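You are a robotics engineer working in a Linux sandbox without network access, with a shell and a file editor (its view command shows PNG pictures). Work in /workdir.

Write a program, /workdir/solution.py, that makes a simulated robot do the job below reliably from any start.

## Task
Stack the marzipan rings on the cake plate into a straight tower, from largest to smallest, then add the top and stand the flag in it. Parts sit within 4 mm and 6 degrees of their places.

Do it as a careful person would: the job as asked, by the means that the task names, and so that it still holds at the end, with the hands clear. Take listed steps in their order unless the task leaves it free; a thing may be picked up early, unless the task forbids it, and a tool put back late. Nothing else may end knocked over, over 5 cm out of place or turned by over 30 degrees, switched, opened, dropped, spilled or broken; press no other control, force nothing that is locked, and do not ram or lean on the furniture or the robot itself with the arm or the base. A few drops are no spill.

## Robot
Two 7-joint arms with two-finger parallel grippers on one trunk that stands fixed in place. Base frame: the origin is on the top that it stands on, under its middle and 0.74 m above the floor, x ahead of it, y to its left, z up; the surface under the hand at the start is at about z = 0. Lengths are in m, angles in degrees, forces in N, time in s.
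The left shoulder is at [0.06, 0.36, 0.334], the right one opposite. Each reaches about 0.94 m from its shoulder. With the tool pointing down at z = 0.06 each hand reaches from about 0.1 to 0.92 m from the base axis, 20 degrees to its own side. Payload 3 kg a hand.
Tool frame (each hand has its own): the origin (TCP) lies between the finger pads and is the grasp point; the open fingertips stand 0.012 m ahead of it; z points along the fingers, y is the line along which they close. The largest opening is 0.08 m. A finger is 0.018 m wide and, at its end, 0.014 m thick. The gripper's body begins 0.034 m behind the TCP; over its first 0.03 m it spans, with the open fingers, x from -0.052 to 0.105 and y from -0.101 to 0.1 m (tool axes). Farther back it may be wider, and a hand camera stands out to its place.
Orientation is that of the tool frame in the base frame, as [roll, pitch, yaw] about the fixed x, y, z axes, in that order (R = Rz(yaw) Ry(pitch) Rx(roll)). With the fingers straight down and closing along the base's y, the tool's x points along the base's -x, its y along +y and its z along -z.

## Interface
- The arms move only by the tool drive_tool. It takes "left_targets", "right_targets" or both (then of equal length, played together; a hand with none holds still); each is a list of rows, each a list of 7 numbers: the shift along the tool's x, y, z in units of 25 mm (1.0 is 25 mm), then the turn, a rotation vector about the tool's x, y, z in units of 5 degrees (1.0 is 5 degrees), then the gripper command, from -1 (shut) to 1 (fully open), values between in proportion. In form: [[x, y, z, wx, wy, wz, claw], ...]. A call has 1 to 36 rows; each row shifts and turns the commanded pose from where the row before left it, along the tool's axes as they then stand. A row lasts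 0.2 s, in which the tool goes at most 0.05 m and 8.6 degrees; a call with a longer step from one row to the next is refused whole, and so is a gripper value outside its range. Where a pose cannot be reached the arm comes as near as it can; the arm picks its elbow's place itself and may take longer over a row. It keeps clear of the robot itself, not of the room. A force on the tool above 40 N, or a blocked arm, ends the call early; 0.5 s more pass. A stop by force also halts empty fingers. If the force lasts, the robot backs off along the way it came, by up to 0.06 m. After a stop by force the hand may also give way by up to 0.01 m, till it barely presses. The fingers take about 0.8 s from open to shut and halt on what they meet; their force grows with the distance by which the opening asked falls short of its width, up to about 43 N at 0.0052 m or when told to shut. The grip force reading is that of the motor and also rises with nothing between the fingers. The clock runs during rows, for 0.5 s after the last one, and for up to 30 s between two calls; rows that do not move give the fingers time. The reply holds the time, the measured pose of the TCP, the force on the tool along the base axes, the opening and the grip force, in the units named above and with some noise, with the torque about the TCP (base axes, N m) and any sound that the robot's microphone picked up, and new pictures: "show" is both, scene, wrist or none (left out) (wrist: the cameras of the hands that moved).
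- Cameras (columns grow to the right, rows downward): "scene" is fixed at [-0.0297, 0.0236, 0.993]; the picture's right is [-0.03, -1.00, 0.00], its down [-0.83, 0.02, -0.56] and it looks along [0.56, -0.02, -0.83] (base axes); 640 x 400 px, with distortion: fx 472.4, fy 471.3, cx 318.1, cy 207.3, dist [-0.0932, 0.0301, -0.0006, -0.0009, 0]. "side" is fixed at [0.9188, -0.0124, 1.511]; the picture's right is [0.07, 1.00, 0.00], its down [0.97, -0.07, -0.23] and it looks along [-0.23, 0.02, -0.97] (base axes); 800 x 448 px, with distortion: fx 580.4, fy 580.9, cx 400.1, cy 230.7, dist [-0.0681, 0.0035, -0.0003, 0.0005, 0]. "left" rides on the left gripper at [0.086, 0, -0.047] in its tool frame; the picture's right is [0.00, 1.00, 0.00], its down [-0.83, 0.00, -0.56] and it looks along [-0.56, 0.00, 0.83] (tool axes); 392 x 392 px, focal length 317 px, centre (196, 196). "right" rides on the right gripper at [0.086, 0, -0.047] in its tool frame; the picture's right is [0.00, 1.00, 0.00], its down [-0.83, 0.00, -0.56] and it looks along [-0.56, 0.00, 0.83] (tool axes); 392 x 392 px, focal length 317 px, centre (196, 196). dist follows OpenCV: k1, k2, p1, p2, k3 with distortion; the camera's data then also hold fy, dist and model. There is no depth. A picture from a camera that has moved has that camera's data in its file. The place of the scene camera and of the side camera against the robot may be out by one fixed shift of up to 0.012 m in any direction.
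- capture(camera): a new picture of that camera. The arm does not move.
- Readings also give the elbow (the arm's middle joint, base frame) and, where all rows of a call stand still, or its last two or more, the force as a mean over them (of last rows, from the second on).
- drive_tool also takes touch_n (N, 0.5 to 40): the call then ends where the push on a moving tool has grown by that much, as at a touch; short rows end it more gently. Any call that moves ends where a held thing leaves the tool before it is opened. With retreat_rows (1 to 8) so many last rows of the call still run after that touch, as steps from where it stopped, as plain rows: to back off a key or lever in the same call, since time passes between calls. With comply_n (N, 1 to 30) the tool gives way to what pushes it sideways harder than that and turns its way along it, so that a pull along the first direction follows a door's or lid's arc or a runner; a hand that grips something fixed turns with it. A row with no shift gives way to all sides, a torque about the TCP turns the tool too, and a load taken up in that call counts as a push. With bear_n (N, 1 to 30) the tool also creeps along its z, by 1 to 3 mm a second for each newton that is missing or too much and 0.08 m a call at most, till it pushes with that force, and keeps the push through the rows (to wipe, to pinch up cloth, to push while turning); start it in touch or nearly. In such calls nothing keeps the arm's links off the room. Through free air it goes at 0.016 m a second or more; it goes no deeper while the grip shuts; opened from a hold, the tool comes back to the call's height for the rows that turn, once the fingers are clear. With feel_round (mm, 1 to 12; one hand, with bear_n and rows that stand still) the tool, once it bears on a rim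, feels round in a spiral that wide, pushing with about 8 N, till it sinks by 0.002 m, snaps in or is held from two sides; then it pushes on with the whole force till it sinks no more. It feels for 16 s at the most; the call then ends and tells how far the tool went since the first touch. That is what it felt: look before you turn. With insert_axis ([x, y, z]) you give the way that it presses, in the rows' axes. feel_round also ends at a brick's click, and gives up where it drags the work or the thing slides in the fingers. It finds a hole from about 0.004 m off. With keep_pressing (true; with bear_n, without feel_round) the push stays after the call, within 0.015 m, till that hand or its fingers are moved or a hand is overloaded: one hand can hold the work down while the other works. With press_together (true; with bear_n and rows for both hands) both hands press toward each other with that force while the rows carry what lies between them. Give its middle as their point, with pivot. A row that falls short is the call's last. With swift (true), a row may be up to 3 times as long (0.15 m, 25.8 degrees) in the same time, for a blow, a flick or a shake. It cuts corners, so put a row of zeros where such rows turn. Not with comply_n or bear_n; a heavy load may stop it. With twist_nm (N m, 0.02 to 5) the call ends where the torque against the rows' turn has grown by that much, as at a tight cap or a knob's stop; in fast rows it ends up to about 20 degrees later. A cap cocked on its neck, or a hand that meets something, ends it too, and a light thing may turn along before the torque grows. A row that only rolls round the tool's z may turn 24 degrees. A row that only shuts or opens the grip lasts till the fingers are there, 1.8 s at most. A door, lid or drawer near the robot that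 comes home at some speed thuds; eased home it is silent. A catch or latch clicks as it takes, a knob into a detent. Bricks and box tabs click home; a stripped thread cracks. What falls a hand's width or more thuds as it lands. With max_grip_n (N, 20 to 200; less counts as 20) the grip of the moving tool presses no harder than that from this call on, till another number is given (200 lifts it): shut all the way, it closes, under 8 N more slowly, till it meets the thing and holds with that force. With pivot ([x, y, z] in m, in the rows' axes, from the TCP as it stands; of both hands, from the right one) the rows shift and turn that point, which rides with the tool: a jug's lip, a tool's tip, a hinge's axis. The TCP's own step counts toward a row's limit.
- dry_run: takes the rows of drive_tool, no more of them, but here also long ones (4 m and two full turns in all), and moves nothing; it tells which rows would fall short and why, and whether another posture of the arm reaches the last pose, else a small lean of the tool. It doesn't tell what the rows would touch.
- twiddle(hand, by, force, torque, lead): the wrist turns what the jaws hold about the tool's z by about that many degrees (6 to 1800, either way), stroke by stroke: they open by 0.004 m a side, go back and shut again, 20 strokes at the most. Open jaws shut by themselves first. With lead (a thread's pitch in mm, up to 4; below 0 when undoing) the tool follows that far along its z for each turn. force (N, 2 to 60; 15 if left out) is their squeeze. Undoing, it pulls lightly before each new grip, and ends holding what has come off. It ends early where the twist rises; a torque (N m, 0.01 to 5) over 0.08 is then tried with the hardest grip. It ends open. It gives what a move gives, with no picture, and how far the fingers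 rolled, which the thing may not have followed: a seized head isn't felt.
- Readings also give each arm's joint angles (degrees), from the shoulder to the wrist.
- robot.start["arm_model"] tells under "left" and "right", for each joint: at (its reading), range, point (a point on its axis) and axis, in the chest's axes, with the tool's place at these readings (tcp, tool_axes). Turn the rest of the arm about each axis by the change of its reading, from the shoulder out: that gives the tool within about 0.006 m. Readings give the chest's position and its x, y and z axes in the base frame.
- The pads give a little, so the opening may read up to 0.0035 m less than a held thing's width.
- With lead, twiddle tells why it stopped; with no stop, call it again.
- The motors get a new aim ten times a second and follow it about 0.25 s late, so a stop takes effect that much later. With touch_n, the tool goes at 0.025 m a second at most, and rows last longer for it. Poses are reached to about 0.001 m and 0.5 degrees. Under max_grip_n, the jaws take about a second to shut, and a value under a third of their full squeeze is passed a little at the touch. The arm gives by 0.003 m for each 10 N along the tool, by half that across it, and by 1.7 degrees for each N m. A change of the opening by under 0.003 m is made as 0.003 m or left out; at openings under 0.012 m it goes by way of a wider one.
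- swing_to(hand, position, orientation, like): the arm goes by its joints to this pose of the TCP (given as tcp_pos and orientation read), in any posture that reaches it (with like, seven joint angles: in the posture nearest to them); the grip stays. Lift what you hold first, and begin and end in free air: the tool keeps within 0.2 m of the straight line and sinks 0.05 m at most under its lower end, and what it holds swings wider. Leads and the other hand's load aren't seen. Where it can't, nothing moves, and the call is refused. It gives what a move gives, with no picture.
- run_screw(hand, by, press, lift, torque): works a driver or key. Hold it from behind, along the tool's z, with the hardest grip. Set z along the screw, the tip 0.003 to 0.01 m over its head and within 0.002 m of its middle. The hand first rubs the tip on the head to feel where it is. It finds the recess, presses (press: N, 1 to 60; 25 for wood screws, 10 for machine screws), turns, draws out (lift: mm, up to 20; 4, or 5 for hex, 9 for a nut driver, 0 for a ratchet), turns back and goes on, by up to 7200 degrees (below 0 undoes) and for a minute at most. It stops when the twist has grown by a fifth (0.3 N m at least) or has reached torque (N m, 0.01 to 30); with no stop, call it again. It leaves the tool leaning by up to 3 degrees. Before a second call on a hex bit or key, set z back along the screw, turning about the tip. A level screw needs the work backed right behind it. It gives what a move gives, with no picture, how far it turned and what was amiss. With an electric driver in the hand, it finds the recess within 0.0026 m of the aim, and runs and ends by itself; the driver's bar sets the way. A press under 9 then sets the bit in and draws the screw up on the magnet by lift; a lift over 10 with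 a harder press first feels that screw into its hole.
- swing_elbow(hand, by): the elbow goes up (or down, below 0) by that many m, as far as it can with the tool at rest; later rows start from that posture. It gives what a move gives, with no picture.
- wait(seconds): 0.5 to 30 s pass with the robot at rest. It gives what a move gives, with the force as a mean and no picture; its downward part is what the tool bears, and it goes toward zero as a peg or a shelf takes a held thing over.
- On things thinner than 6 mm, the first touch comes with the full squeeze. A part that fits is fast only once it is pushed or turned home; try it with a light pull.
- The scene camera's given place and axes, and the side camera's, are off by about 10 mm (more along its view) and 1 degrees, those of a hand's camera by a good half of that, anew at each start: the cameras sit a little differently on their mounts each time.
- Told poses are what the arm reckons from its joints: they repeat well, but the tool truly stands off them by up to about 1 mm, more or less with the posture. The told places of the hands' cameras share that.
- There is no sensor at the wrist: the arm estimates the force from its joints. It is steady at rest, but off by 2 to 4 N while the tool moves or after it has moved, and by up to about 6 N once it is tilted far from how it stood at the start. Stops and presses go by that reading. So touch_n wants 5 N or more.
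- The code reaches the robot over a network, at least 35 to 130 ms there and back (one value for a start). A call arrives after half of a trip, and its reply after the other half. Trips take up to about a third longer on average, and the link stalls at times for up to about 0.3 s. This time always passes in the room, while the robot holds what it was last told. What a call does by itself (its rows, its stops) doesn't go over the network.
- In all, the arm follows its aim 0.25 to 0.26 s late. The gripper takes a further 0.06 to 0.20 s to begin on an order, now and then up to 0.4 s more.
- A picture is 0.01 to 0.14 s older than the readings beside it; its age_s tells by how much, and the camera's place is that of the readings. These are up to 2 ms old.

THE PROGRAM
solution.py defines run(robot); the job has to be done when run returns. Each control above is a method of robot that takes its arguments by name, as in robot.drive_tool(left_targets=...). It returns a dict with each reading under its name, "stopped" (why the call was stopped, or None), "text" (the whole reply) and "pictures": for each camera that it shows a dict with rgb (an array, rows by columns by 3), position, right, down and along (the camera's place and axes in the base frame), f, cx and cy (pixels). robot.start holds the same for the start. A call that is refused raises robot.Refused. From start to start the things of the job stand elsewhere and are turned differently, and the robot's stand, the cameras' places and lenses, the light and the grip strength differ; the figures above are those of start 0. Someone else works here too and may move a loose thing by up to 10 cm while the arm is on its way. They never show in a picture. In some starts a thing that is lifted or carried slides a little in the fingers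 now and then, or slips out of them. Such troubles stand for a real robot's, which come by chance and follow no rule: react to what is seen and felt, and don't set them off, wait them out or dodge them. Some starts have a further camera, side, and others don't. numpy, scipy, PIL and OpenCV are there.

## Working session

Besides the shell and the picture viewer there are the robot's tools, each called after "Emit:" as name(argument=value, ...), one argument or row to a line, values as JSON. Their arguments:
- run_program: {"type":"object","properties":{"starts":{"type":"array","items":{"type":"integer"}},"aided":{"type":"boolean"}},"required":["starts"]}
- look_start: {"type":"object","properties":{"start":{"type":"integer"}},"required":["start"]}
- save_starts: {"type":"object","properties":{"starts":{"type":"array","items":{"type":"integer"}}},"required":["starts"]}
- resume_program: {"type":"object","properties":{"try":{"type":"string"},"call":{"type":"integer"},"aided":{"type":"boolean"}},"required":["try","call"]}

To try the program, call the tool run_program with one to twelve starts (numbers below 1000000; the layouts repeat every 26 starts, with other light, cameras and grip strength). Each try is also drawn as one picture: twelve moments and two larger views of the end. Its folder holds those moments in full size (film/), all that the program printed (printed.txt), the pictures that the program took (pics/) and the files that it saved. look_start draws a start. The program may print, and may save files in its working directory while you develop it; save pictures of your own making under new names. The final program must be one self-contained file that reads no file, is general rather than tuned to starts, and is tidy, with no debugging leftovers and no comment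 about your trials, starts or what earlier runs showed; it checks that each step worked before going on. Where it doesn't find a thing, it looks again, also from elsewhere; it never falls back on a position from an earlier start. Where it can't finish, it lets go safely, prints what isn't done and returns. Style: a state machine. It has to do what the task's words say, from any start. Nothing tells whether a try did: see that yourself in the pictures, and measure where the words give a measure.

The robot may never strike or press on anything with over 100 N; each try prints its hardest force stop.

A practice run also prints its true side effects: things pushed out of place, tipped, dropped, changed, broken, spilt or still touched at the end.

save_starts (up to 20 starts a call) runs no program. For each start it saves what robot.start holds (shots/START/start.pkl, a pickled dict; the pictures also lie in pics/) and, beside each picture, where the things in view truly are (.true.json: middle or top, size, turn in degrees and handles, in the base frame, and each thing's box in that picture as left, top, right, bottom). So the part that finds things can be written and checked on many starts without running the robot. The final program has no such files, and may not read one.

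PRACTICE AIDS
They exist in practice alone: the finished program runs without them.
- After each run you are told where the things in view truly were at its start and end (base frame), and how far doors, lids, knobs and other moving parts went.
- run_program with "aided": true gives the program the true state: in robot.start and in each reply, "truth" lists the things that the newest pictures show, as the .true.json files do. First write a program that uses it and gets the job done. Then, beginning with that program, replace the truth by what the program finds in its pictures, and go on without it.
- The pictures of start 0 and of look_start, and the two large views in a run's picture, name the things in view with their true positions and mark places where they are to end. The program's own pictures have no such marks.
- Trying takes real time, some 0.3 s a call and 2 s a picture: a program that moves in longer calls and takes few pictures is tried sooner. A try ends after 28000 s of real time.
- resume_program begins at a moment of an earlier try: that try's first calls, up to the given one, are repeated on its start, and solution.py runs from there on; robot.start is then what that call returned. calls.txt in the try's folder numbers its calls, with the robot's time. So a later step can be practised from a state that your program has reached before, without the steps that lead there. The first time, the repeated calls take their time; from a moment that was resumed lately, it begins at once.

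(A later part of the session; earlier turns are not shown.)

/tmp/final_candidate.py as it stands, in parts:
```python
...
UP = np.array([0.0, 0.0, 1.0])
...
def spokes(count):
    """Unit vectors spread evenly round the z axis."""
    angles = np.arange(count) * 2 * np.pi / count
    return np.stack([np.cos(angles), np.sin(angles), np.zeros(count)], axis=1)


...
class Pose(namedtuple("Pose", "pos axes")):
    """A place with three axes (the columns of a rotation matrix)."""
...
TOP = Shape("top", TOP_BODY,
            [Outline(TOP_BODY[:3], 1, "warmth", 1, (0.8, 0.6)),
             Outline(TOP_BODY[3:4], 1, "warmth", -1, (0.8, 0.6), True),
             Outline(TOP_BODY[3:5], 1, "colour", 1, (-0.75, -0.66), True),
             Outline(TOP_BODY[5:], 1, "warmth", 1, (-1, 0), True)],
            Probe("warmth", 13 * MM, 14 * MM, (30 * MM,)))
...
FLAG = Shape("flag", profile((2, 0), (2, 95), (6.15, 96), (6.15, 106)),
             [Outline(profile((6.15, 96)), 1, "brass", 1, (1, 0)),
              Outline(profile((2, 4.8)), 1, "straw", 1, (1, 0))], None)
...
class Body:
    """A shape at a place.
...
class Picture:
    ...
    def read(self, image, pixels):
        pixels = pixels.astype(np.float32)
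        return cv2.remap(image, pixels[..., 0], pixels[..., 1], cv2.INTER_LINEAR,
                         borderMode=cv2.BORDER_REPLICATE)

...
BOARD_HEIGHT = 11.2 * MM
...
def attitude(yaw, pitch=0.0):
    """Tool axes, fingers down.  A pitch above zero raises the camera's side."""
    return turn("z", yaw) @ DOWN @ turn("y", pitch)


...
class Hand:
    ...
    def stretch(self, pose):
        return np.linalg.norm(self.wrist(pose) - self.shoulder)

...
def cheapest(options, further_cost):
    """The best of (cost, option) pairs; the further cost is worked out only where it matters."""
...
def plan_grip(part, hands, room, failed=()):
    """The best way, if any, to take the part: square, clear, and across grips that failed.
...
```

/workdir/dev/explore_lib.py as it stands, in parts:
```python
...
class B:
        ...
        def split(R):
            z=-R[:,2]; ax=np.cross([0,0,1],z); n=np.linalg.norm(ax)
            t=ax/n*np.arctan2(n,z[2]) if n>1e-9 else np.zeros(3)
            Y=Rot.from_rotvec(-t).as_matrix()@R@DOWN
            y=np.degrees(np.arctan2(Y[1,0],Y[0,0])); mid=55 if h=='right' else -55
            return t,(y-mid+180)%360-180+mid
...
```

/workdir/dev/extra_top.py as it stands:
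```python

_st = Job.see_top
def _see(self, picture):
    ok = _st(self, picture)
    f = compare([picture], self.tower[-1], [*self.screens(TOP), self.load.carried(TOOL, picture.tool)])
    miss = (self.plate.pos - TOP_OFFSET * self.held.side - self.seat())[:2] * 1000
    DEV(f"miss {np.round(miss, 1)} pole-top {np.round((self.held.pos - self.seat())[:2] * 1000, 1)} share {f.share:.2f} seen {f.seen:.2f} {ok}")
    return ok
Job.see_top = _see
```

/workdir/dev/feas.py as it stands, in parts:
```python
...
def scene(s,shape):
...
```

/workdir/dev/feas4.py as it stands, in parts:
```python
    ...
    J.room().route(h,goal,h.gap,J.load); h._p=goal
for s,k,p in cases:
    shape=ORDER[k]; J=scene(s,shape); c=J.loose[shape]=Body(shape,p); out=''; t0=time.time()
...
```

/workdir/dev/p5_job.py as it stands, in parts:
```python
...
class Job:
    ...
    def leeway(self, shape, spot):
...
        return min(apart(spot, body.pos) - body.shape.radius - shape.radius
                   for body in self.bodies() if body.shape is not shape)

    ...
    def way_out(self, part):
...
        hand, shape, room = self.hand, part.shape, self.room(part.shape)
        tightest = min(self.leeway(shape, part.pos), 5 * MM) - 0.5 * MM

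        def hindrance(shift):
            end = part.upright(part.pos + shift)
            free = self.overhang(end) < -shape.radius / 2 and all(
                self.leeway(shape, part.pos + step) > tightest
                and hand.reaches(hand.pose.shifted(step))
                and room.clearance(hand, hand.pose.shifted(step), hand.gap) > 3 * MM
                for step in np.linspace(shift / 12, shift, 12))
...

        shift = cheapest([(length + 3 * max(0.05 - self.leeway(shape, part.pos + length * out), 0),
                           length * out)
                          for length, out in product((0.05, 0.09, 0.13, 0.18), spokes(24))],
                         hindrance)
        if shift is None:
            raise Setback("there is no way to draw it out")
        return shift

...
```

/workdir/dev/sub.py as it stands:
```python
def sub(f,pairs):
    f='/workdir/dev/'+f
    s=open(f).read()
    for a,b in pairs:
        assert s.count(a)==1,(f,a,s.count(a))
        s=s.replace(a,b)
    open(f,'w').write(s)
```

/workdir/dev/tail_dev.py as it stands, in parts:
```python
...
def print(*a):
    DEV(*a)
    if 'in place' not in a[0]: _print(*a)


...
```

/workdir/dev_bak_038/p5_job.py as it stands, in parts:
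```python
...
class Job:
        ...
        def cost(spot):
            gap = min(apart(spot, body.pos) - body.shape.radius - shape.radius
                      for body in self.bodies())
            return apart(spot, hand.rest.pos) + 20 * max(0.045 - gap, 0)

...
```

```bash
cd /workdir; cat > /tmp/f5.py <<'E'
exec(open('/workdir/dev/feas.py').read().split("if __name__")[0])
Hand.pose=property(lambda s:s._p)
J=scene(12,TOP); del J.loose[FLAG]
for h in J.hands: h._p=h.rest
print('plate',J.plate.pos,'holder',J.holder.pos)
room=J.room(TOP)
for y in np.arange(.14,-.13,-.02):
    line=f'{y:5.2f} '
    for x in np.arange(.68,.85,.02):
        c=Body(TOP,[x,y,BOARD_HEIGHT])
        if J.leeway(TOP,c.pos)<0: line+='  ##  '; continue
        g=''.join(h.name[0].upper() if plan_grip(c,[h],room) else '.' for h in J.hands)
        k=''.join(h.name[0] if h.stretch(Pose(c.pos+UP*.114,attitude(0)))<h.REACH else '.' for h in J.hands)
        line+=f' {g}{k} '
    print(line)
print([round(h.stretch(Pose(np.array([.747,.011,.125]),attitude(0))),3) for h in J.hands])
E
python3 /tmp/f5.py
```

```text
plate [0.62 0.02 0.01] holder [0.79 0.07 0.01]
 0.14  L.l.  L.l.  L.l.  L.l.  L.l.  L.l.  L.l.  L...  L... 
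 0.12  L.l.  L.l.  L.l.  L.l.  L.l.  L.l.  L.l.  L...  L... 
 0.10   ##    ##   L.l.  L.l.  L.l.  L.l.   ##   L...  L... 
 0.08   ##    ##   L.l.  L.l.  ..l.   ##    ##    ##   L... 
 0.06   ##    ##    ##   L.l.  L.l.   ##    ##    ##   .... 
 0.04   ##    ##    ##   L.l.  ..l.   ##    ##   ....  .... 
 0.02   ##    ##    ##   ..lr  ..l.  ....  ....  ....  .... 
 0.00   ##    ##    ##   ..lr  ....  ....  ....  ....  .... 
-0.02   ##    ##    ##   .Rlr  .R.r  ....  .R..  ....  .... 
-0.04   ##    ##    ##   .R.r  .R.r  .R..  .R..  .R..  .... 
-0.06   ##    ##   .Rlr  .R.r  .R.r  .R.r  .R..  .R..  .R.. 
-0.08   ##   .Rlr  .R.r  .R.r  .R.r  .R.r  .R..  .R..  .R.. 
-0.10  .Rlr  .R.r  .R.r  .R.r  .R.r  .R.r  .R..  .R..  .R.. 
-0.12  .R.r  LR.r  .R.r  .R.r  .R.r  .R.r  .R.r  .R..  .R.. 
[np.float64(0.683), np.float64(0.693)]
```

```bash
cd /workdir/dev; cat > _e.py <<'E'
from sub import sub
sub('p5_job.py',[
("""        shift = cheapest([(length + 3 * max(0.05 - self.leeway(shape, part.pos + length * out), 0),
                           length * out)
                          for length, out in product((0.05, 0.09, 0.13, 0.18), spokes(24))],
                         hindrance)
""","""        def cost(shift):
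            return np.linalg.norm(shift) + 3 * max(0.05 - self.leeway(shape, part.pos + shift), 0)

        shifts = np.concatenate([length * spokes(24) for length in np.geomspace(0.02, 0.18, 9)])
        shift = cheapest([(cost(shift), shift) for shift in shifts], hindrance)
"""),
])
E
python3 _e.py; cd ..; sed -i 's/^for s,k,p in cases:/for s,k,p in [c for c in cases if c[0]==12]:/' dev/feas4.py; python3 dev/feas4.py; python3 dev/resume.py 040_start1000 170 dev/extra_top.py
```

```text
12 top [114.  17.] l FAIL there is no way to draw it out 17s
12 top [146. -21.] l drag [ -0. -20.] tw-24 2s
12 top [181.   1.] l FAIL there is no room to set it down 0s
12 top [158.  12.] l drag [-16. -58.] tw-9 9s
12 top [144. -17.] l drag [  5. -19.] tw-9 2s
12 top [123.  -6.] l drag [ 23. -39.] tw-9 4s
verify/look/travel 55 mm ring -> inspect/look/use/travel top
```

Emit:
resume_program(
  try="039_start1000",
  call=166,
  aided=true,
)

```text
start 1000: the program ran to its end; ended at 568 s after 45 calls; force stops 0; side effects: none; picture: runs/042_start1000/film.png
truly, at the start (base frame, m): blue-rimmed cake plate middle [0.624, 0.017, 0.02], turned 89.0 degrees; marzipan ring middle [0.516, -0.342, 0.02], turned -84.0 degrees; marzipan ring middle [0.581, 0.202, 0.02], turned 89.0 degrees; marzipan ring middle [0.757, -0.389, 0.02], turned -99.0 degrees; marzipan ring middle [0.579, 0.409, 0.02], turned 7.0 degrees; marzipan ring middle [0.657, -0.183, 0.02], turned 104.0 degrees; marzipan ring middle [0.832, 0.423, 0.018], turned -83.0 degrees; marzipan ring middle [0.796, -0.216, 0.02], turned 73.0 degrees; marzipan ring middle [0.747, 0.245, 0.02], turned 89.0 degrees; marzipan ring middle [0.793, -0.11, 0.02], turned 89.0 degrees; marzipan ring middle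 [0.732, 0.462, 0.015], turned -100.0 degrees; marzipan top middle [0.812, -0.032, 0.024], turned 143.0 degrees; cake flag middle [0.795, 0.086, 0.064], turned 89.0 degrees; ring cake leaflet middle [0.333, 0.067, 0.133], turned 79.0 degrees; cake board middle [0.669, 0.016, 0.013], turned 89.0 degrees
truly, at the end (base frame, m): blue-rimmed cake plate middle [0.624, 0.017, 0.02], turned 89.0 degrees; marzipan ring middle [0.624, 0.017, 0.031], turned -83.0 degrees; marzipan ring middle [0.624, 0.018, 0.048], turned 74.0 degrees; marzipan ring middle [0.624, 0.016, 0.065], turned -98.0 degrees; marzipan ring middle [0.624, 0.017, 0.082], turned 23.0 degrees; marzipan ring middle [0.624, 0.017, 0.099], turned 105.0 degrees; marzipan ring middle [0.624, 0.017, 0.116], turned -84.0 degrees; marzipan ring middle [0.624, 0.016, 0.133], turned 71.0 degrees; marzipan ring middle [0.625, 0.017, 0.15], turned 91.0 degrees; marzipan ring middle [0.625, 0.018, 0.167], turned 89.0 degrees; marzipan ring middle [0.625, 0.019, 0.184], turned -101.0 degrees; marzipan top middle [0.625, 0.015, 0.205], turned 144.0 degrees; cake flag middle [0.619, 0.038, 0.248], turned 104.0 degrees
top: the top is no longer where it was
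top: there is no room to take it
The tower is complete.
```

```bash
cd /workdir; sed -n '10,62p' runs/042_start1000/dev.txt | grep "hold_flag\|resume\|carry.*flag\|grasp/take\|miss\|swing\|flag:" | sed 's/ t=[0-9.]* cpu/ cpu/; s/ F=\[[^]]*\]//; s/held true.*//' | cut -c1-220
```

```text
   [180] cpu=0.1 grasp/take top l 12 p=[0.7944, 0.0667, 0.1134] o=[-179.3, 10.0, 120.5] gap=0.0325 0.0 q=[16, 56, 7, 66, 2, 50, -41] 
   [181] cpu=0.0 grasp/take top l 3 p=[0.7944, 0.0666, 0.1136] o=[-179.3, 10.0, 120.4] gap=0.0125 20.1 q=[16, 56, 7, 66, 2, 50, -41] 
   [188] cpu=0.1 hold_flag/travel top l 19 p=[0.6578, 0.4605, 0.3336] o=[-179.4, 8.9, 135.1] gap=0.0125 20.7 q=[-6, 8, -6, 110, 10, 58, -62]  
   [191] cpu=0.2 grasp/take top r 11 p=[0.7707, -0.0315, 0.0286] o=[-179.8, 21.0, -79.9] gap=0.0554 0.0 q=[13, 67, 13, 60, 11, 50, -89] 
   [192] cpu=0.0 grasp/take top r 3 p=[0.7706, -0.0314, 0.0285] o=[179.9, 21.5, -80.0] gap=0.0385 9.2 q=[13, 68, 13, 60, 12, 51, -89] 
   [204] cpu=1.4 resume_flag/rest_hands/use/travel flag r 22 p=[0.6617, -0.4608, 0.3326] o=[179.5, 0.2, -179.8] gap=0.0801 0.0 q=[5, 11, -15, 105, 4, 65, -12] 
   [205] cpu=0.1 carry/travel flag l 16 p=[0.6255, 0.0158, 0.3531] o=[-179.6, 9.3, 135.1] gap=0.0125 20.2 q=[19, 14, 12, 99, -1, 58, -13]  
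miss [ 0.1 -1.3] pole-top [ 1.4 -2.1] share 0.85 seen 0.74 True
miss [ 0.1 -2. ] pole-top [ 0.4 -0.2] share 0.85 seen 0.58 True
miss [ 0.1 -0.7] pole-top [ 0.5 -1. ] share 0.85 seen 0.58 True
flag: in place, 0.8 mm and 3.3 degrees off
```

View /workdir/runs/042_start1000/film.png

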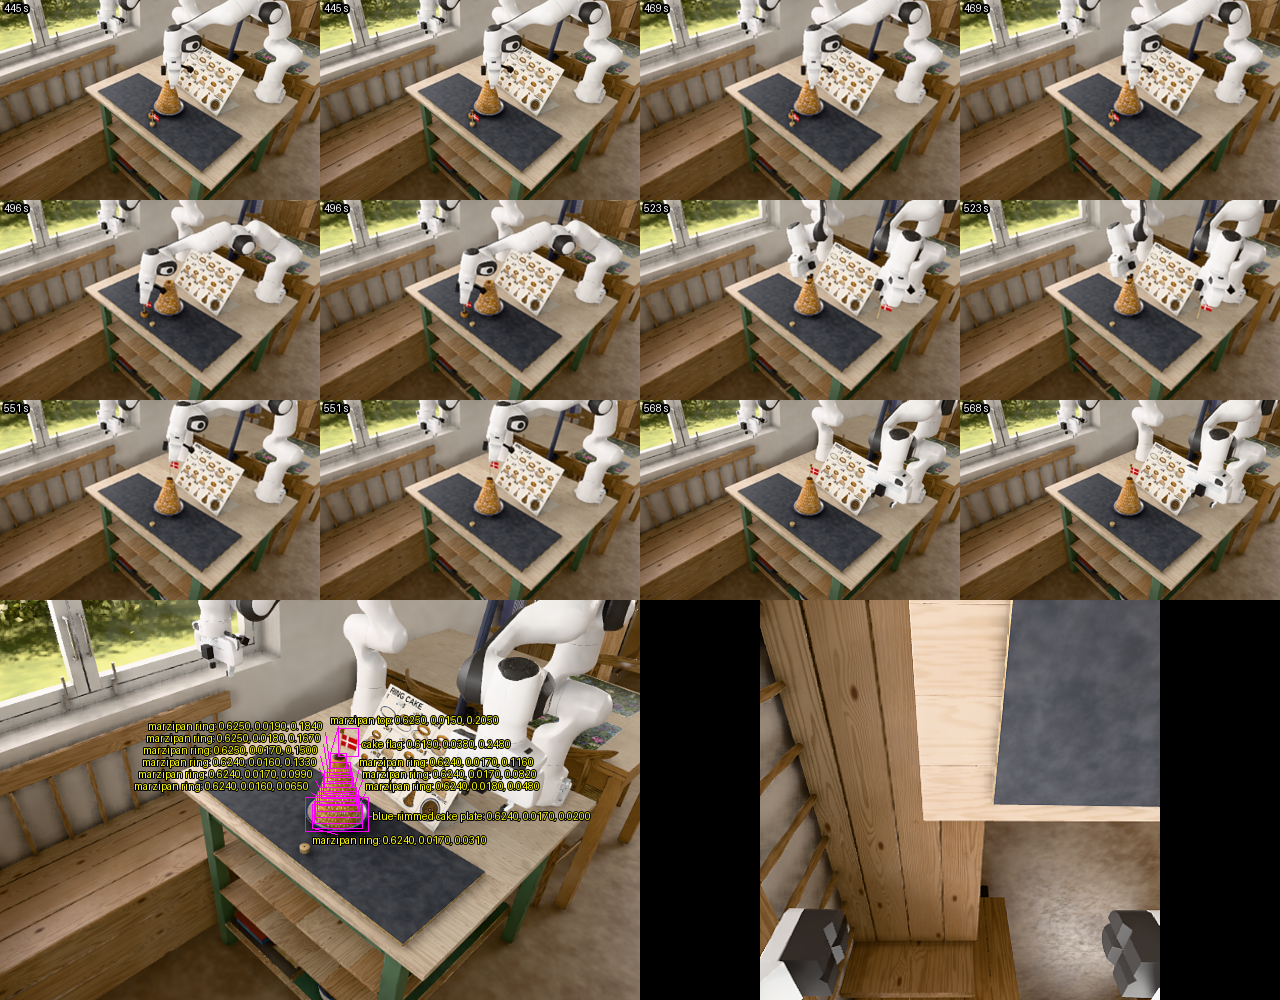

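```bash
cd /workdir && wc -l dev/p*.py && cat dev/p5_job.py
```

```text
  287 dev/p1_shapes.py
  512 dev/p2_vision.py
  267 dev/p3_motion.py
  144 dev/p4_grips.py
  734 dev/p5_job.py
   34 dev/plantest.py
  110 dev/profilefit.py
 2088 total
# ----------------------------------------------------------------------- job

ORDER = RINGS + [TOP, FLAG]
FLAG_DEPTH = 23.5 * MM
HOOK_DEPTH = 14 * MM
# The flag leans toward its cloth in the loose hole, so the top is set a little the other way.
TOP_OFFSET = 1.3 * MM
TOP_LEEWAY = 0.9 * MM
HOVER = 0.055
DROP = 0.7 * MM
WELL_PLACED = 2 * MM
ASKEW = 3.5 * MM
MAX_TRIES = 10
MAX_SETBACKS = 25
# Yaw, pitch, distance and aim beside the plate of the views that calibrate a camera.
CALIBRATION_VIEWS = ((-20, 0, 0.32, 0.12), (45, -12, 0.23, 0.0), (90, 15, 0.38, 0.15),
                     (135, 0, 0.3, 0.08))
# Where the hands meet, well above the tower.
MEETING = np.array([0.58, 0.0, 0.38])


def overview(y):
    """The widest view straight down that an arm reaches."""
    return View(np.array([0.58, y, 0]), 0.54, 0, 34)


class Job:
    """The state machine.  Each state does one step and returns the next state."""

    def __init__(self, robot):
        # Besides setbacks and refusals, a picture that makes no sense can make a fit fail.
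        self.troubles = (Setback, robot.Refused, LookupError, ValueError)
        self.hands = [Hand(robot, "left"), Hand(robot, "right")]
        self.hand = self.hands[0]
        self.uncalibrated = list(self.hands)
        self.plate = self.holder = self.board = None
        self.plate_found = False
        self.loose = {}
        self.sought_in_vain = set()
        self.tower = []
        self.sound = 0
        self.survey_due = self.fallen = self.inverted = self.hemmed_in = False
        self.grip = self.gripped = self.load = self.imprint = self.last_seen = self.waiting = None
        self.failed_grips = []
        self.tries = Counter()
        self.setbacks = 0
        self.faults = []

    def run(self):
        state = self.choose
        while state:
            try:
                state = state()
            except self.troubles as trouble:
                self.setbacks += 1
                print(f"{self.shape.name}: {trouble}")
                state = self.recover if self.setbacks < MAX_SETBACKS else self.finish

    # ---- states

    def choose(self):
        if not (self.plate_found and self.board):
            return self.find_plate
        if self.uncalibrated:
            return self.calibrate
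        if len(self.tower) == len(ORDER):
            return self.finish
        if self.missing:
            return self.find_fallen if self.fallen else self.search
        if self.survey_due:
            return self.survey
        if self.sound < len(self.tower) and not self.on_tower(self.loose[self.shape]):
            part = self.tower.pop()
            self.loose[part.shape] = part
        self.tries[self.shape] += 1
        if self.tries[self.shape] > MAX_TRIES:
            return self.finish
        return self.resume_flag if self.waiting and self.wanted is FLAG else self.inspect

    def find_plate(self):
        for picture in self.lookouts():
            if not self.plate_found:
                self.spot_plate(picture)
            if not self.board:
                self.spot_board(picture)
            if self.plate_found and self.board:
                return self.choose
        self.faults.append("the plate or the board was not found")
        return self.finish

    def calibrate(self):
        """Learn how the camera sits on the hand from views of the plate and the parts."""
        hand, plate = self.uncalibrated[0], self.plate
        camera = hand.camera
        pictures = [self.look(hand, *overview(plate.pos[1] + 0.21 * hand.side))]
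        for yaw, pitch, distance, aside in CALIBRATION_VIEWS:
            target = plate.middle + [0.03, hand.side * aside, 0]
            yaw -= 15 * (self.setbacks % 4)
            pictures.append(self.look(hand, target, distance, -hand.side * yaw, pitch))
        fit([(picture, plate) for picture in pictures], {plate: LEVEL}, (), WIDEST, camera)
        if not (compare(pictures, plate, ()).good()
                and all(compare([picture], plate, ()).share > 0.4 for picture in pictures)):
            self.plate_found, camera.errors = False, np.zeros(12)
            raise Setback("the views of the plate disagree")
        camera.doubt = MM
        self.see_holder(pictures)
        self.discover(pictures)
        sightings = [(picture, body) for picture, body in product(pictures, self.bodies())
                     if body.shape is not FLAG and picture.overlooks(body)
                     and self.measure([picture], body).good()]
        fit(sightings, {body: LEVEL if body.tilt < 2 else LOOSE for _, body in sightings},
            self.screens(), NARROW, camera)
        self.loose[FLAG] = Body(FLAG, self.holder.pos)
        fly_cloth(pictures, self.loose[FLAG])
        self.uncalibrated.remove(hand)
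        return self.choose

    def find_fallen(self):
        """Look at the tower from all round.  What has fallen may lie on it or lean against it."""
        target = (self.plate.pos + self.seat()) / 2
        pictures = [self.look(hand, target, 0.36, -hand.side * yaw, pitch)
                    for hand in sorted(self.hands, key=lambda hand: hand is not self.hand)
                    for yaw, pitch in ((50, -6), (90, 20), (130, -6))]
        part = find_tumbled(pictures, self.shape, self.screens(), self.board, self.plate)
        if part:
            self.loose[self.shape] = part
        self.fallen = False
        return self.choose

    def search(self):
        """Look for the missing parts from place after place; if need be, for all of them anew."""
        for _ in range(2):
            for picture in self.lookouts():
                self.refresh(picture)
                if not self.missing:
                    return self.choose
            if self.shape in self.loose:
                self.sought_in_vain.update(self.missing)
                return self.choose
            self.loose = {shape: body for shape, body in self.loose.items() if shape is FLAG}
        self.faults.append(f"the {self.shape.name} was not found")
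        return self.finish

    def inspect(self):
        """Measure the part from near by and again from just above the grip."""
        shape = self.wanted
        part = self.loose[shape]
        self.last_seen = part.pos
        plan = plan_grip(part, self.hands, self.room(shape), self.failed_grips)
        hand = plan.hand if plan else self.hand_for(part.pos)
        first = self.look(hand, part.middle, 0.17 + max(2 * shape.radius, shape.height) / 2,
                          yaw=hand.yaw(plan.pose) if plan else 0,
                          face=part.axis if part.tilt > 20 else None)
        self.refresh(first, focus=shape)
        if self.missing:
            raise Setback(f"the {self.missing[0].name} is no longer where it was")
        part = self.loose[shape]
        grip = plan_grip(part, [hand], self.room(shape), self.failed_grips)
        if not grip:
            self.hemmed_in = not (plan or shape is FLAG or part.tilt > 4 or self.on_tower(part))
            raise Setback("there is no room to take it")
        hand.opening = grip.opening
        second = self.travel(grip.pose.backed(APPROACH), look=True)
        found = self.settle([first, second], part)
        if not (self.credible(found, 0.35)
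                and compare([second], found.body, self.screens(shape)).share > 0.5):
            raise Setback("the two views of it disagree")
        self.loose[shape] = found.body
        if (np.linalg.norm(found.body.pos - part.pos) > 5 * MM
                or angle_between(found.body.axis, part.axis) > 7):
            return self.choose
        self.grip = grip.pose.carried(part.frame, found.body.frame)
        self.inverted = shape in RINGS and not iced(first, found.body)
        return self.grasp

    def grasp(self):
        hand, part = self.hand, self.loose[self.wanted]
        self.take(hand, part, self.grip)
        del self.loose[part.shape]
        if part.shape is RINGS[0] and apart(part.pos, self.seat()) < 0.02 and not self.awkward:
            return self.slide_home
        hand.move([hand.pose.shifted(0.035 * unit(part.axis + UP))], pace=0.02)
        return self.bring

    def bring(self):
        if self.awkward:
            return self.turn_over
        if self.load.shape is not self.shape:
            self.hemmed_in = False
            return self.hold_flag if self.within_grasp(self.loose[self.shape]) else self.draw_out
        return self.carry if self.sound == len(self.tower) else self.clear_away

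    def hold_flag(self):
        """This hand holds the flag out of the way while the other one goes on."""
        hand = self.hand
        self.travel(Pose(hand.rest.pos, hand.pose.axes))
        self.waiting = hand, self.load, self.gripped
        self.loose[FLAG], self.load = self.held, None
        self.hands.remove(hand)
        self.hand = self.hands[0]
        return self.choose

    def resume_flag(self):
        self.rest_hands()
        (self.hand, self.load, self.gripped), self.waiting = self.waiting, None
        self.hands.append(self.hand)
        del self.loose[FLAG]
        return self.bring

    def draw_out(self):
        """Hook the pole into a part that the fingers cannot get at and draw it into the open."""
        hand, shape = self.hand, self.shape
        part, rise = self.loose[shape], UP * (shape.height - HOOK_DEPTH)
        yaw = plan_placing(hand, self.load, part.pos + rise, self.room(shape))
        picture = self.travel(placing_pose(self.load, part.pos + rise + HOVER * UP, yaw), look=True)
        found = match([picture], part, LEVEL, [*self.screens(shape), self.held], NARROW)
        if not (self.see_load(picture) and found.good(seen=0.25)):
            raise Setback("it is not seen under the pole")
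        part = self.loose[shape] = found.body
        self.lower(part.pos + rise)
        shift = self.way_out(part)
        hand.move([hand.pose.shifted(shift + shape.inner.min() * unit(shift))], touch=8)
        part.pos = part.pos + shift
        hand.move([hand.pose.shifted(0.035 * UP)], pace=0.02)
        return self.hold_flag

    def turn_over(self):
        """Pass the ring to the other hand, which takes it squarely by its other face."""
        giver = self.hand
        taker = self.hand_for(-giver.shoulder)
        if taker is giver:
            raise Setback("the other hand is not free to turn it over")
        on_edge = Pose(MEETING, turn("x", -90 * giver.side))
        self.travel(placing_pose(self.load, np.zeros(3), -45 * giver.side).carried(TOOL, on_edge))
        ring = self.held.flipped()
        grip = plan_grip(ring, [taker], Room([], None, [giver]))
        if not grip:
            raise Setback("there is no room for the other hand")
        try:
            taker.opening = grip.opening
            pictures = [taker.move([grip.pose.backed(gap)], look=True) for gap in (0.12, APPROACH)]
            found = match(pictures, ring, PRESENTED, ())
            if found.share < 0.5:
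                raise Setback("the other hand does not see it")
            self.inverted = not iced(pictures[0], found.body)
            self.take(taker, found.body, grip.pose.carried(ring.frame, found.body.frame))
        finally:
            empty = self.hand_for(-self.hand.shoulder)
            empty.set_fingers(min(empty.gap + 8 * MM, OPEN))
            empty.move([empty.pose.backed(0.08), empty.rest])
        return self.bring

    def slide_home(self):
        """Centre the first ring.  On the plate, the rim leaves too little of it to lift it by."""
        self.shift_load(self.seat() + DROP * UP, touch=8)
        self.let_go()
        return self.verify

    def carry(self):
        """Bring the part over the tower and see how it and the tower stand."""
        yaw = plan_placing(self.hand, self.load, self.seat(), self.room(self.shape, tower=False))
        above = self.seat() + UP * (FLAG_DEPTH + 0.03 if self.shape is FLAG else HOVER)
        picture = self.travel(placing_pose(self.load, above, yaw), look=True)
        if not self.see_load(picture):
            raise Setback("it has shifted too far in the fingers")
        if self.shape is FLAG:
            self.see_top(picture)
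        else:
            self.see_plate(picture)
        return self.set_down

    def set_down(self):
        self.lower(self.seat())
        return self.centre_top if self.shape is FLAG else self.release

    def centre_top(self):
        """The pole can nudge the top on its way in.  It also serves to ease the top back."""
        for _ in range(4):
            seen = self.see_top(self.hand.picture())
            miss = (self.plate.pos - TOP_OFFSET * self.held.side - self.seat()) * [1, 1, 0]
            if not seen or not TOP_LEEWAY < np.linalg.norm(miss) < 6 * MM:
                break
            self.shift_load(self.held.pos + miss, touch=5)
        return self.release

    def release(self):
        self.let_go(self.seat())
        return self.verify

    def verify(self):
        """Measure the part on the tower; it is taken again if it does not sit well."""
        shape, hand = self.shape, self.hand
        part, pictures, release = self.loose[shape], [], hand.pose
        yaw = hand.yaw(release)
        for turned in (0, -np.copysign(80, hand.twist(hand.pose))):
            pictures.append(self.look(hand, part.middle, 0.2 + shape.height / 2, yaw + turned))
            self.see_plate(pictures[-1])
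            found = self.settle(pictures, part)
            off = apart(found.body.pos, self.seat())
            sits = (found.good(seen=0.25) and abs(found.body.pos[2] - self.seat()[2]) < 4 * MM
                    and found.body.tilt < (6 if shape is FLAG else 4))
            if sits and off < WELL_PLACED and shape is not FLAG:
                break
        del self.loose[shape]
        misses = f"{off / MM:.1f} mm and {found.body.tilt:.1f} degrees off"
        if sits and off < WELL_PLACED * (1.5 if shape is FLAG or self.tries[shape] > 3 else 1):
            print(f"{shape.name}: in place, {misses}")
            self.tower.append(found.body)
            self.sound, self.last_seen = len(self.tower), None
            self.survey_due = shape is TOP
        elif found.good(seen=0.25):
            print(f"{shape.name}: to be set again, {misses}")
            self.loose[shape] = found.body
            self.failed_grips.append(release)
        else:
            self.last_seen, self.fallen = self.plate.pos, shape is not FLAG
        return self.choose

    def survey(self):
        """Measure the tower by its flanks.  It is taken down to the lowest part that is askew."""
        hand, bodies = self.hand, [Body(b.shape, b.pos, b.axis) for b in (self.plate, *self.tower)]
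        plate, *parts = bodies
        pictures = [self.look(hand, (plate.pos + self.seat()) / 2, 0.29, -hand.side * yaw, -18)
                    for yaw in (45, 105, 165)]
< truncated lines 334-445 >
...      slack = 0.025 * np.linalg.norm(picture.pose.pos - body.pos)
        sunk = self.overhang(body) < -4 * MM and body.pos[2] < BOARD_HEIGHT - slack
        if sunk or body.lowest < -slack:
            return False
        return body.lowest < BOARD_HEIGHT + slack or body.shape is self.shape and any(
            apart(body.pos, other.pos) < body.shape.radius + other.shape.radius
            and body.lowest < other.pos[2] + other.shape.height + slack
            for other in self.bodies() if other.shape is not body.shape)

    def credible(self, found, seen):
        """On or against the tower, the other rings take up half of a part's outline."""
        backed = self.on_tower(found.body) or found.body.tilt > MAX_TILT
        return found.good(seen / 2 if backed else seen)

    def leeway(self, shape, spot):
        """The least gap that a part would have from the others at this spot."""
        return min(apart(spot, body.pos) - body.shape.radius - shape.radius
                   for body in self.bodies() if body.shape is not shape)

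    def within_grasp(self, part):
        """Whether the hand that is not at work can take the part."""
        free = [hand for hand in self.hands if hand is not self.hand]
        return plan_grip(part, free, self.room(part.shape)) is not None

    def way_out(self, part):
        """The best straight slide of a hooked part to a place where it can be taken."""
        hand, shape, room = self.hand, part.shape, self.room(part.shape)
        tightest = min(self.leeway(shape, part.pos), 5 * MM) - 0.5 * MM

        def hindrance(shift):
            end = part.upright(part.pos + shift)
            free = self.overhang(end) < -shape.radius / 2 and all(
                self.leeway(shape, part.pos + step) > tightest
                and hand.reaches(hand.pose.shifted(step))
                and room.clearance(hand, hand.pose.shifted(step), hand.gap) > 3 * MM
                for step in np.linspace(shift / 12, shift, 12))
            return 0 if free and self.within_grasp(end) else np.inf

        def cost(shift):
            return np.linalg.norm(shift) + 3 * max(0.05 - self.leeway(shape, part.pos + shift), 0)

        shifts = np.concatenate([length * spokes(24) for length in np.geomspace(0.02, 0.18, 9)])
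        shift = cheapest([(cost(shift), shift) for shift in shifts], hindrance)
        if shift is None:
            raise Setback("there is no way to draw it out")
        return shift

    def screens(self, shape=None):
        """The bodies that hide or blur the outline of this shape."""
        return [body for body in self.bodies() if body.shape not in (shape, PLATE)]

    def room(self, without=None, tower=True):
        return Room([body for body in self.bodies() if body.shape is not without
                     and (tower or body not in (self.plate, *self.tower))], self.board)

    # ---- seeing

    def spot_plate(self, picture):
        for place in likely_places(picture, PLATE, BOARD_HEIGHT, 3):
            found = match([picture], Body(PLATE, place), Belief((0.03,) * 3, LEVEL.tilt),
                          self.screens())
            if found.good(seen=0.3) and abs(found.body.pos[2] - BOARD_HEIGHT) < 0.03:
                self.move_plate(np.append(found.body.pos[:2], BOARD_HEIGHT))
                self.plate_found = True
                return

    def move_plate(self, place):
        for body in self.tower:
            body.pos = body.pos + (place - self.plate.pos)
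        self.plate = Body(PLATE, place)

    def spot_board(self, picture):
        """Find the flag holder: a round thing under the cloth, with the board round it."""
        best = 1.6
        for place in likely_places(picture, HOLDER, BOARD_HEIGHT, 30):
            found = match([picture], Body(HOLDER, place), LEVEL, (), NARROW)
            if found.share < 0.45:
                continue
            board = max((Pose(found.body.pos, turn("z", yaw)) for yaw in range(-12, 13)),
                        key=lambda board: board_contrast(picture, board))
            flag = Body(FLAG, board.pos)
            score = found.share + fly_cloth([picture], flag) + board_contrast(picture, board) / 60
            if score > best:
                best, self.board, self.holder = score, board, Body(HOLDER, board.pos)
                self.loose[FLAG] = flag

    def measure(self, pictures, body):
        """Fit a body that is known to within a few millimetres."""
        return match(pictures, body, NEARBY, self.screens(body.shape), NARROW)

    def settle(self, pictures, guess):
        """Fit a part near a guess; it counts as lying level if that fits about as well."""
        others = self.screens(guess.shape)
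        free = match_loose(pictures, guess, others)
        if guess.shape is FLAG or free.body.tilt > MAX_TILT:
            return free
        place, radius = free.body.pos, guess.shape.radius
        overhang = self.overhang(free.body)
        height = BOARD_HEIGHT if overhang < radius / 2 else 0
        if apart(place, self.seat()) < 0.025:
            height = self.seat()[2]
        sight = place - pictures[-1].pose.pos
        level = match(pictures, guess.upright(place + sight * (height - place[2]) / sight[2]),
                      LEVEL, others, NARROW)
        on_edge = -8 * MM < overhang < radius + 8 * MM
        return level if level.share > min(free.share - 0.07, 1 if on_edge else 0.7) else free

    def discover(self, pictures):
        """Find in the first picture the parts whose places are unknown; the others check them."""
        accounted = [body.shape for body in (*self.bodies(), self.load) if body]
        picture, finds = pictures[0], []
        for shape in (shape for shape in ORDER[:-1] if shape not in accounted):
            for place in likely_places(picture, shape, BOARD_HEIGHT, 3):
                found = match_loose([picture], Body(shape, place), self.screens())
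                if found.share > 0.5 and picture.overlooks(found.body):
                    found = self.identify([p for p in pictures if p.overlooks(found.body)],
                                          found.body)
                    if (found and found.good(seen=0.6) and found.body.tilt < MAX_TILT
                            and found.body.shape not in accounted):
                        finds.append(found)
        for found in sorted(finds, key=lambda found: -found.share):
            body = found.body
            if body.shape not in self.loose and not any(
                    picture.lines_up(body, other) for other in self.loose.values()
                    if other.shape is not FLAG):
                self.loose[body.shape] = body

    def identify(self, pictures, guess):
        """Tell a part's size.  From afar, a ring can pass for a leaning one of the next size."""
        finds = [self.settle(pictures, guess)]
        if guess.shape in RINGS and 0.65 < finds[0].share < 0.92:
            finds += [self.settle(pictures, Body(ring, finds[0].body.pos)) for ring in RINGS
                      if MM < abs(ring.radius - guess.shape.radius) < 6 * MM]
        return max((found for found in finds if self.rests(found.body, pictures[0])),
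                   key=lambda found: found.share, default=None)

    def discover_flag(self, picture):
        self.see_holder([picture])
        for place in (self.holder.pos, self.seat()):
            flag = Body(FLAG, place)
            if fly_cloth([picture], flag) > 0.3:
                found = self.settle([picture], flag)
                if found.good(seen=0.25):
                    self.loose[FLAG] = found.body

    def refresh(self, picture, focus=None):
        """Bring all that the picture shows up to date.  It has to show the part in focus."""
        self.see_plate(picture)
        for shape, body in list(self.loose.items()):
            seen = compare([picture], body, self.screens(shape))
            doubted = seen.seen > 0.5 and seen.share < 0.8 and picture.overlooks(body)
            if shape is focus or doubted and shape is not FLAG:
                found = self.identify([picture], body)
                if found and found.body.shape is shape and self.credible(found, 0.25):
                    self.loose[shape] = found.body
                else:
                    del self.loose[shape]
        self.discover([picture])
        if self.shape is FLAG and FLAG not in self.loose:
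            self.discover_flag(picture)

    def see_holder(self, pictures):
        found = match_holder(pictures, self.holder)
        if found.good():
            self.holder, self.board = found.body, Pose(found.body.pos, self.board.axes)

    def see_plate(self, picture):
        if not picture.overlooks(self.plate):
            return
        others = self.screens() + ([self.load.carried(TOOL, picture.tool)] if self.load else [])
        found = match([picture], self.plate, Belief((3 * MM, 3 * MM, 0.1 * MM), LEVEL.tilt), others)
        if found.good(seen=0.2):
            self.move_plate(found.body.pos)
        elif found.seen > 0.2 and found.share < 0.4:
            self.plate_found = False
            raise Setback("the plate is no longer where it was")

    def see_top(self, picture):
        """See where the top stands under the flag; return whether that could be made out."""
        self.see_plate(picture)
        found = match([picture], self.tower[-1], LEVEL,
                      [*self.screens(TOP), self.load.carried(TOOL, picture.tool)], NARROW)
        if found.good(seen=0.25):
            self.tower[-1] = found.body
        return found.good(seen=0.25)

    def see_load(self, picture):
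        """See how the part now lies in the fingers; return whether that could be made out."""
        if self.load.shape in RINGS:
            seen = self.imprint and self.imprint.follow(picture)
        else:
            found = match_held(picture, self.gripped, hold_for(self.load.shape).waist,
                               self.screens() if self.load.shape is TOP else ())
            seen = found.body.carried(picture.tool, TOOL) if found.good(seen=0.1) else None
        self.load = seen or self.load
        return seen is not None

    # ---- moving

    def travel(self, goal, look=False):
        hand = self.hand
        way = self.room().route(hand, goal, max(hand.gap, hand.opening), self.load)
        return hand.move(way, 0.035 if self.load else 0.045, look=look)

    def use(self, hand):
        """Give the work to this hand, with the other one out of its way."""
        for other in self.hands:
            away = np.linalg.norm(other.pose.pos - other.rest.pos) > 0.02
            if away and other is not hand or other.contorted:
                self.hand = other
                self.travel(other.rest)
                if other.contorted:
                    other.straighten()
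        self.hand = hand

    def rest_hands(self):
        self.use(None)

    def look(self, hand, target, distance, yaw, pitch=0, face=None):
        self.use(hand)
        hand.opening = OPEN
        screens = [body for body in self.screens(self.shape)
                   if body.middle[2] > target[2] + 0.02 and apart(body.pos, target) > 0.02]
        pose = plan_view(hand, View(target, distance, yaw, pitch, face), self.room(), screens)
        return self.travel(pose, look=True)

    def lookouts(self):
        """Yield pictures of where the part was last seen, the tower and all that is in reach."""
        views = [] if self.last_seen is None else [View(self.last_seen, 0.33, 0, 10)]
        views += [View(self.seat(), 0.24, 0, 10)] if self.tower else []
        views += [overview(y) for y in (0, 0.25, -0.25)]
        views += [View(np.array([x, y * side, 0]), 0.38, 0, 34) for side in (-1, 1)
                  for x, y in ((0.72, 0.42), (0.4, 0.42), (0.45, 0.1), (0.72, 0.1))]
        for view in views:
            yield self.look(self.hand_for(view.target), *view)

    def take(self, hand, part, grip):
        """Bring the open fingers round the part, see that it is there and close them."""
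        picture = hand.move([grip], touch=8, look=True)
        if np.linalg.norm(hand.pose.pos - grip.pos) > 3 * MM:
            self.failed_grips.append(grip)
            raise Setback("the fingers met something on their way")
        there = self.measure([picture], part)
        if there.seen > 0.1 and (there.share < 0.4 or apart(there.body.pos, part.pos) > 4 * MM):
            raise Setback("it is not between the fingers")
        hold = hold_for(part.shape)
        hand.pinch(hold)
        self.hand, self.failed_grips = hand, []
        self.load = self.gripped = part.carried(grip, TOOL)
        if hold.radius:
            self.load.side = -unit(self.load.pos * [0, 1, 0])
        shows_icing = part.shape in RINGS and not self.inverted
        self.imprint = Imprint(hand.picture(), self.load) if shows_icing else None

    def lower(self, seat, drop=9 * MM):
        """Lower the load almost onto the seat.  Pressed, the rings would creep."""
        hand, shape = self.hand, self.load.shape
        yaw = present_yaw(hand, self.load)
        near = seat + UP * (FLAG_DEPTH * (shape is FLAG) + 0.011)
        for _ in range(3):
            self.see_load(hand.move([placing_pose(self.load, near, yaw)], pace=0.02, look=True))
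            if apart(self.held.pos, seat) < 2 * MM and self.held.tilt < 1.2:
                break
        tips = fingertips(placing_pose(self.load, seat, yaw), hand.gap + RELEASE)
        lift = max(1.5 * MM - self.room().ground_gap(tips), DROP)
        self.shift_load(seat + lift * UP, touch=5)
        if self.held.pos[2] > seat[2] + max(lift + 3 * MM, drop):
            raise Setback("it met something on the way down")

    def shift_load(self, place, **options):
        return self.hand.move([self.hand.pose.shifted(place - self.held.pos)], **options)

    def let_go(self, seat=None):
        hand = self.hand
        if self.load:
            part, self.load = self.held, None
            part.pos = part.pos if seat is None else seat
            self.loose[part.shape] = part
            hand.set_fingers(min(hand.gap + RELEASE, OPEN))
            hand.move([hand.pose.backed(0.035)], pace=0.025)

    def put_aside(self):
        """Set the load down on the nearest free spot of the board."""
        if not self.load:
            return
        hand, shape = self.hand, self.load.shape
        margin = max(shape.radius, 1.4 * shape.height)
        ranges = [np.arange(low + margin, high - margin, 0.02) for low, high in zip(*BOARD)]
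        spots = self.board.world(np.array(list(product(*ranges, [0.0]))))
        spot = min(spots, key=lambda spot: (apart(spot, hand.rest.pos)
                                            + 20 * max(0.045 - self.leeway(shape, spot), 0)))
        yaw = plan_placing(hand, self.load, spot, self.room())
        self.travel(placing_pose(self.load, spot + HOVER * UP, yaw))
        self.lower(spot, drop=HOVER)
        self.let_go(spot)


def run(robot):
    Job(robot).run()
```

```bash
cd /workdir && sed -n 330,450p dev/p5_job.py
```

```text
                print(f"{part.shape.name}: has moved, {apart(part.pos, plate.pos) / MM:.1f} mm off")
                self.tower[level] = part
                self.sound = min(self.sound, level)
        self.survey_due = False
        return self.choose

    def clear_away(self):
        self.put_aside()
        return self.choose

    def recover(self):
        """Get the hand empty and free again."""
        hand = self.hand
        if self.load and self.tower:
            self.survey_due = True
        if self.load and hand.holding:
            return self.back_off if self.load.shape is FLAG else self.clear_away
        if self.load:
            lost, self.load = self.held, None
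            self.last_seen = lost.pos * [1, 1, 0]
            self.fallen = lost.shape is not FLAG and apart(lost.pos, self.plate.pos) < 0.22
        if hand.squeeze > 1:
            hand.set_fingers(min(hand.gap + RELEASE, OPEN))
        if hand.pose.pos[2] < 0.3:
            hand.move([hand.within_reach(hand.pose.backed(0.04))], pace=0.02)
        return self.choose

    def back_off(self):
        """Lift the flag clear and turn the hand, to see it and the hole from another side."""
        hand = self.hand
        self.tries[FLAG] += 1
        if self.tries[FLAG] > MAX_TRIES:
            return self.finish
        hand.move([hand.within_reach(hand.pose.shifted(0.03 * UP))], pace=0.02)
        spin = turn("z", -np.copysign(50, hand.twist(hand.pose)))
        self.travel(Pose(hand.pose.pos, spin @ hand.pose.axes))
        return self.bring

    def finish(self):
        """Let go of anything still held, take the hands away and say what is left undone."""
        steps = [self.put_aside, self.let_go]
        if self.waiting:
            steps += [self.resume_flag, *steps]
        for step in (*steps, self.rest_hands):
            try:
                step()
            except self.troubles as trouble:
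                self.faults.append(str(trouble))
        left = [shape.name for shape in ORDER[self.sound:]]
        print("Not done: " + ", ".join(left) if left else "The tower is complete.")
        for fault in self.faults:
            print(fault)

    # ---- what is known

    @property
    def shape(self):
        """The part whose turn it is."""
        return ORDER[min(len(self.tower), len(ORDER) - 1)]

    @property
    def wanted(self):
        """The part to be taken next.  If that one is hemmed in, the flag helps to get at it."""
        return FLAG if self.hemmed_in and FLAG in self.loose else self.shape

    @property
    def missing(self):
        """The parts to be looked for: the next one, and those that might be in its way."""
        return [shape for shape in ORDER[len(self.tower):] if shape not in self.loose
                and (shape is self.shape or shape not in self.sought_in_vain)]

    @property
    def held(self):
        """The load, in the base frame."""
        return self.load.carried(TOOL, self.hand.pose)

    @property
    def awkward(self):
        """Whether the load is a ring that cannot be set down as it is held."""
        slant = angle_between(self.load.axis, -UP)
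        return self.load.shape in RINGS and (self.inverted or slant > max(PITCHES) + 1)

    def seat(self):
        """Where that part belongs."""
        if self.shape is FLAG:
            return self.tower[-1].pos + UP * (TOP.height - FLAG_DEPTH)
        seat = self.plate.pos + UP * (PLATE_FLOOR + len(self.tower) * RINGS[0].height)
        return seat - TOP_OFFSET * self.loose[FLAG].side if self.shape is TOP else seat

    def bodies(self):
        known = (self.plate, self.holder, *self.tower, *self.loose.values())
        return [body for body in known if body]

    def hand_for(self, place):
        return max(self.hands, key=lambda hand: hand.side * place[1])

    def on_tower(self, body):
        return (apart(body.pos, self.plate.pos) < PLATE.radius
                and body.lowest > self.seat()[2] - 0.025)

    def overhang(self, body):
        """How far a body's middle lies beyond the board's edge; below zero over the board."""
        return box_distance(self.board.local(body.pos)[:2], *BOARD)

    def rests(self, body, picture):
        """Whether a part seen at this height can rest there.  One of the wrong size cannot."""
        slack = 0.025 * np.linalg.norm(picture.pose.pos - body.pos)
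        sunk = self.overhang(body) < -4 * MM and body.pos[2] < BOARD_HEIGHT - slack
        if sunk or body.lowest < -slack:
            return False
        return body.lowest < BOARD_HEIGHT + slack or body.shape is self.shape and any(
            apart(body.pos, other.pos) < body.shape.radius + other.shape.radius
            and body.lowest < other.pos[2] + other.shape.height + slack
            for other in self.bodies() if other.shape is not body.shape)

    def credible(self, found, seen):
        """On or against the tower, the other rings take up half of a part's outline."""
        backed = self.on_tower(found.body) or found.body.tilt > MAX_TILT
        return found.good(seen / 2 if backed else seen)

    def leeway(self, shape, spot):
```

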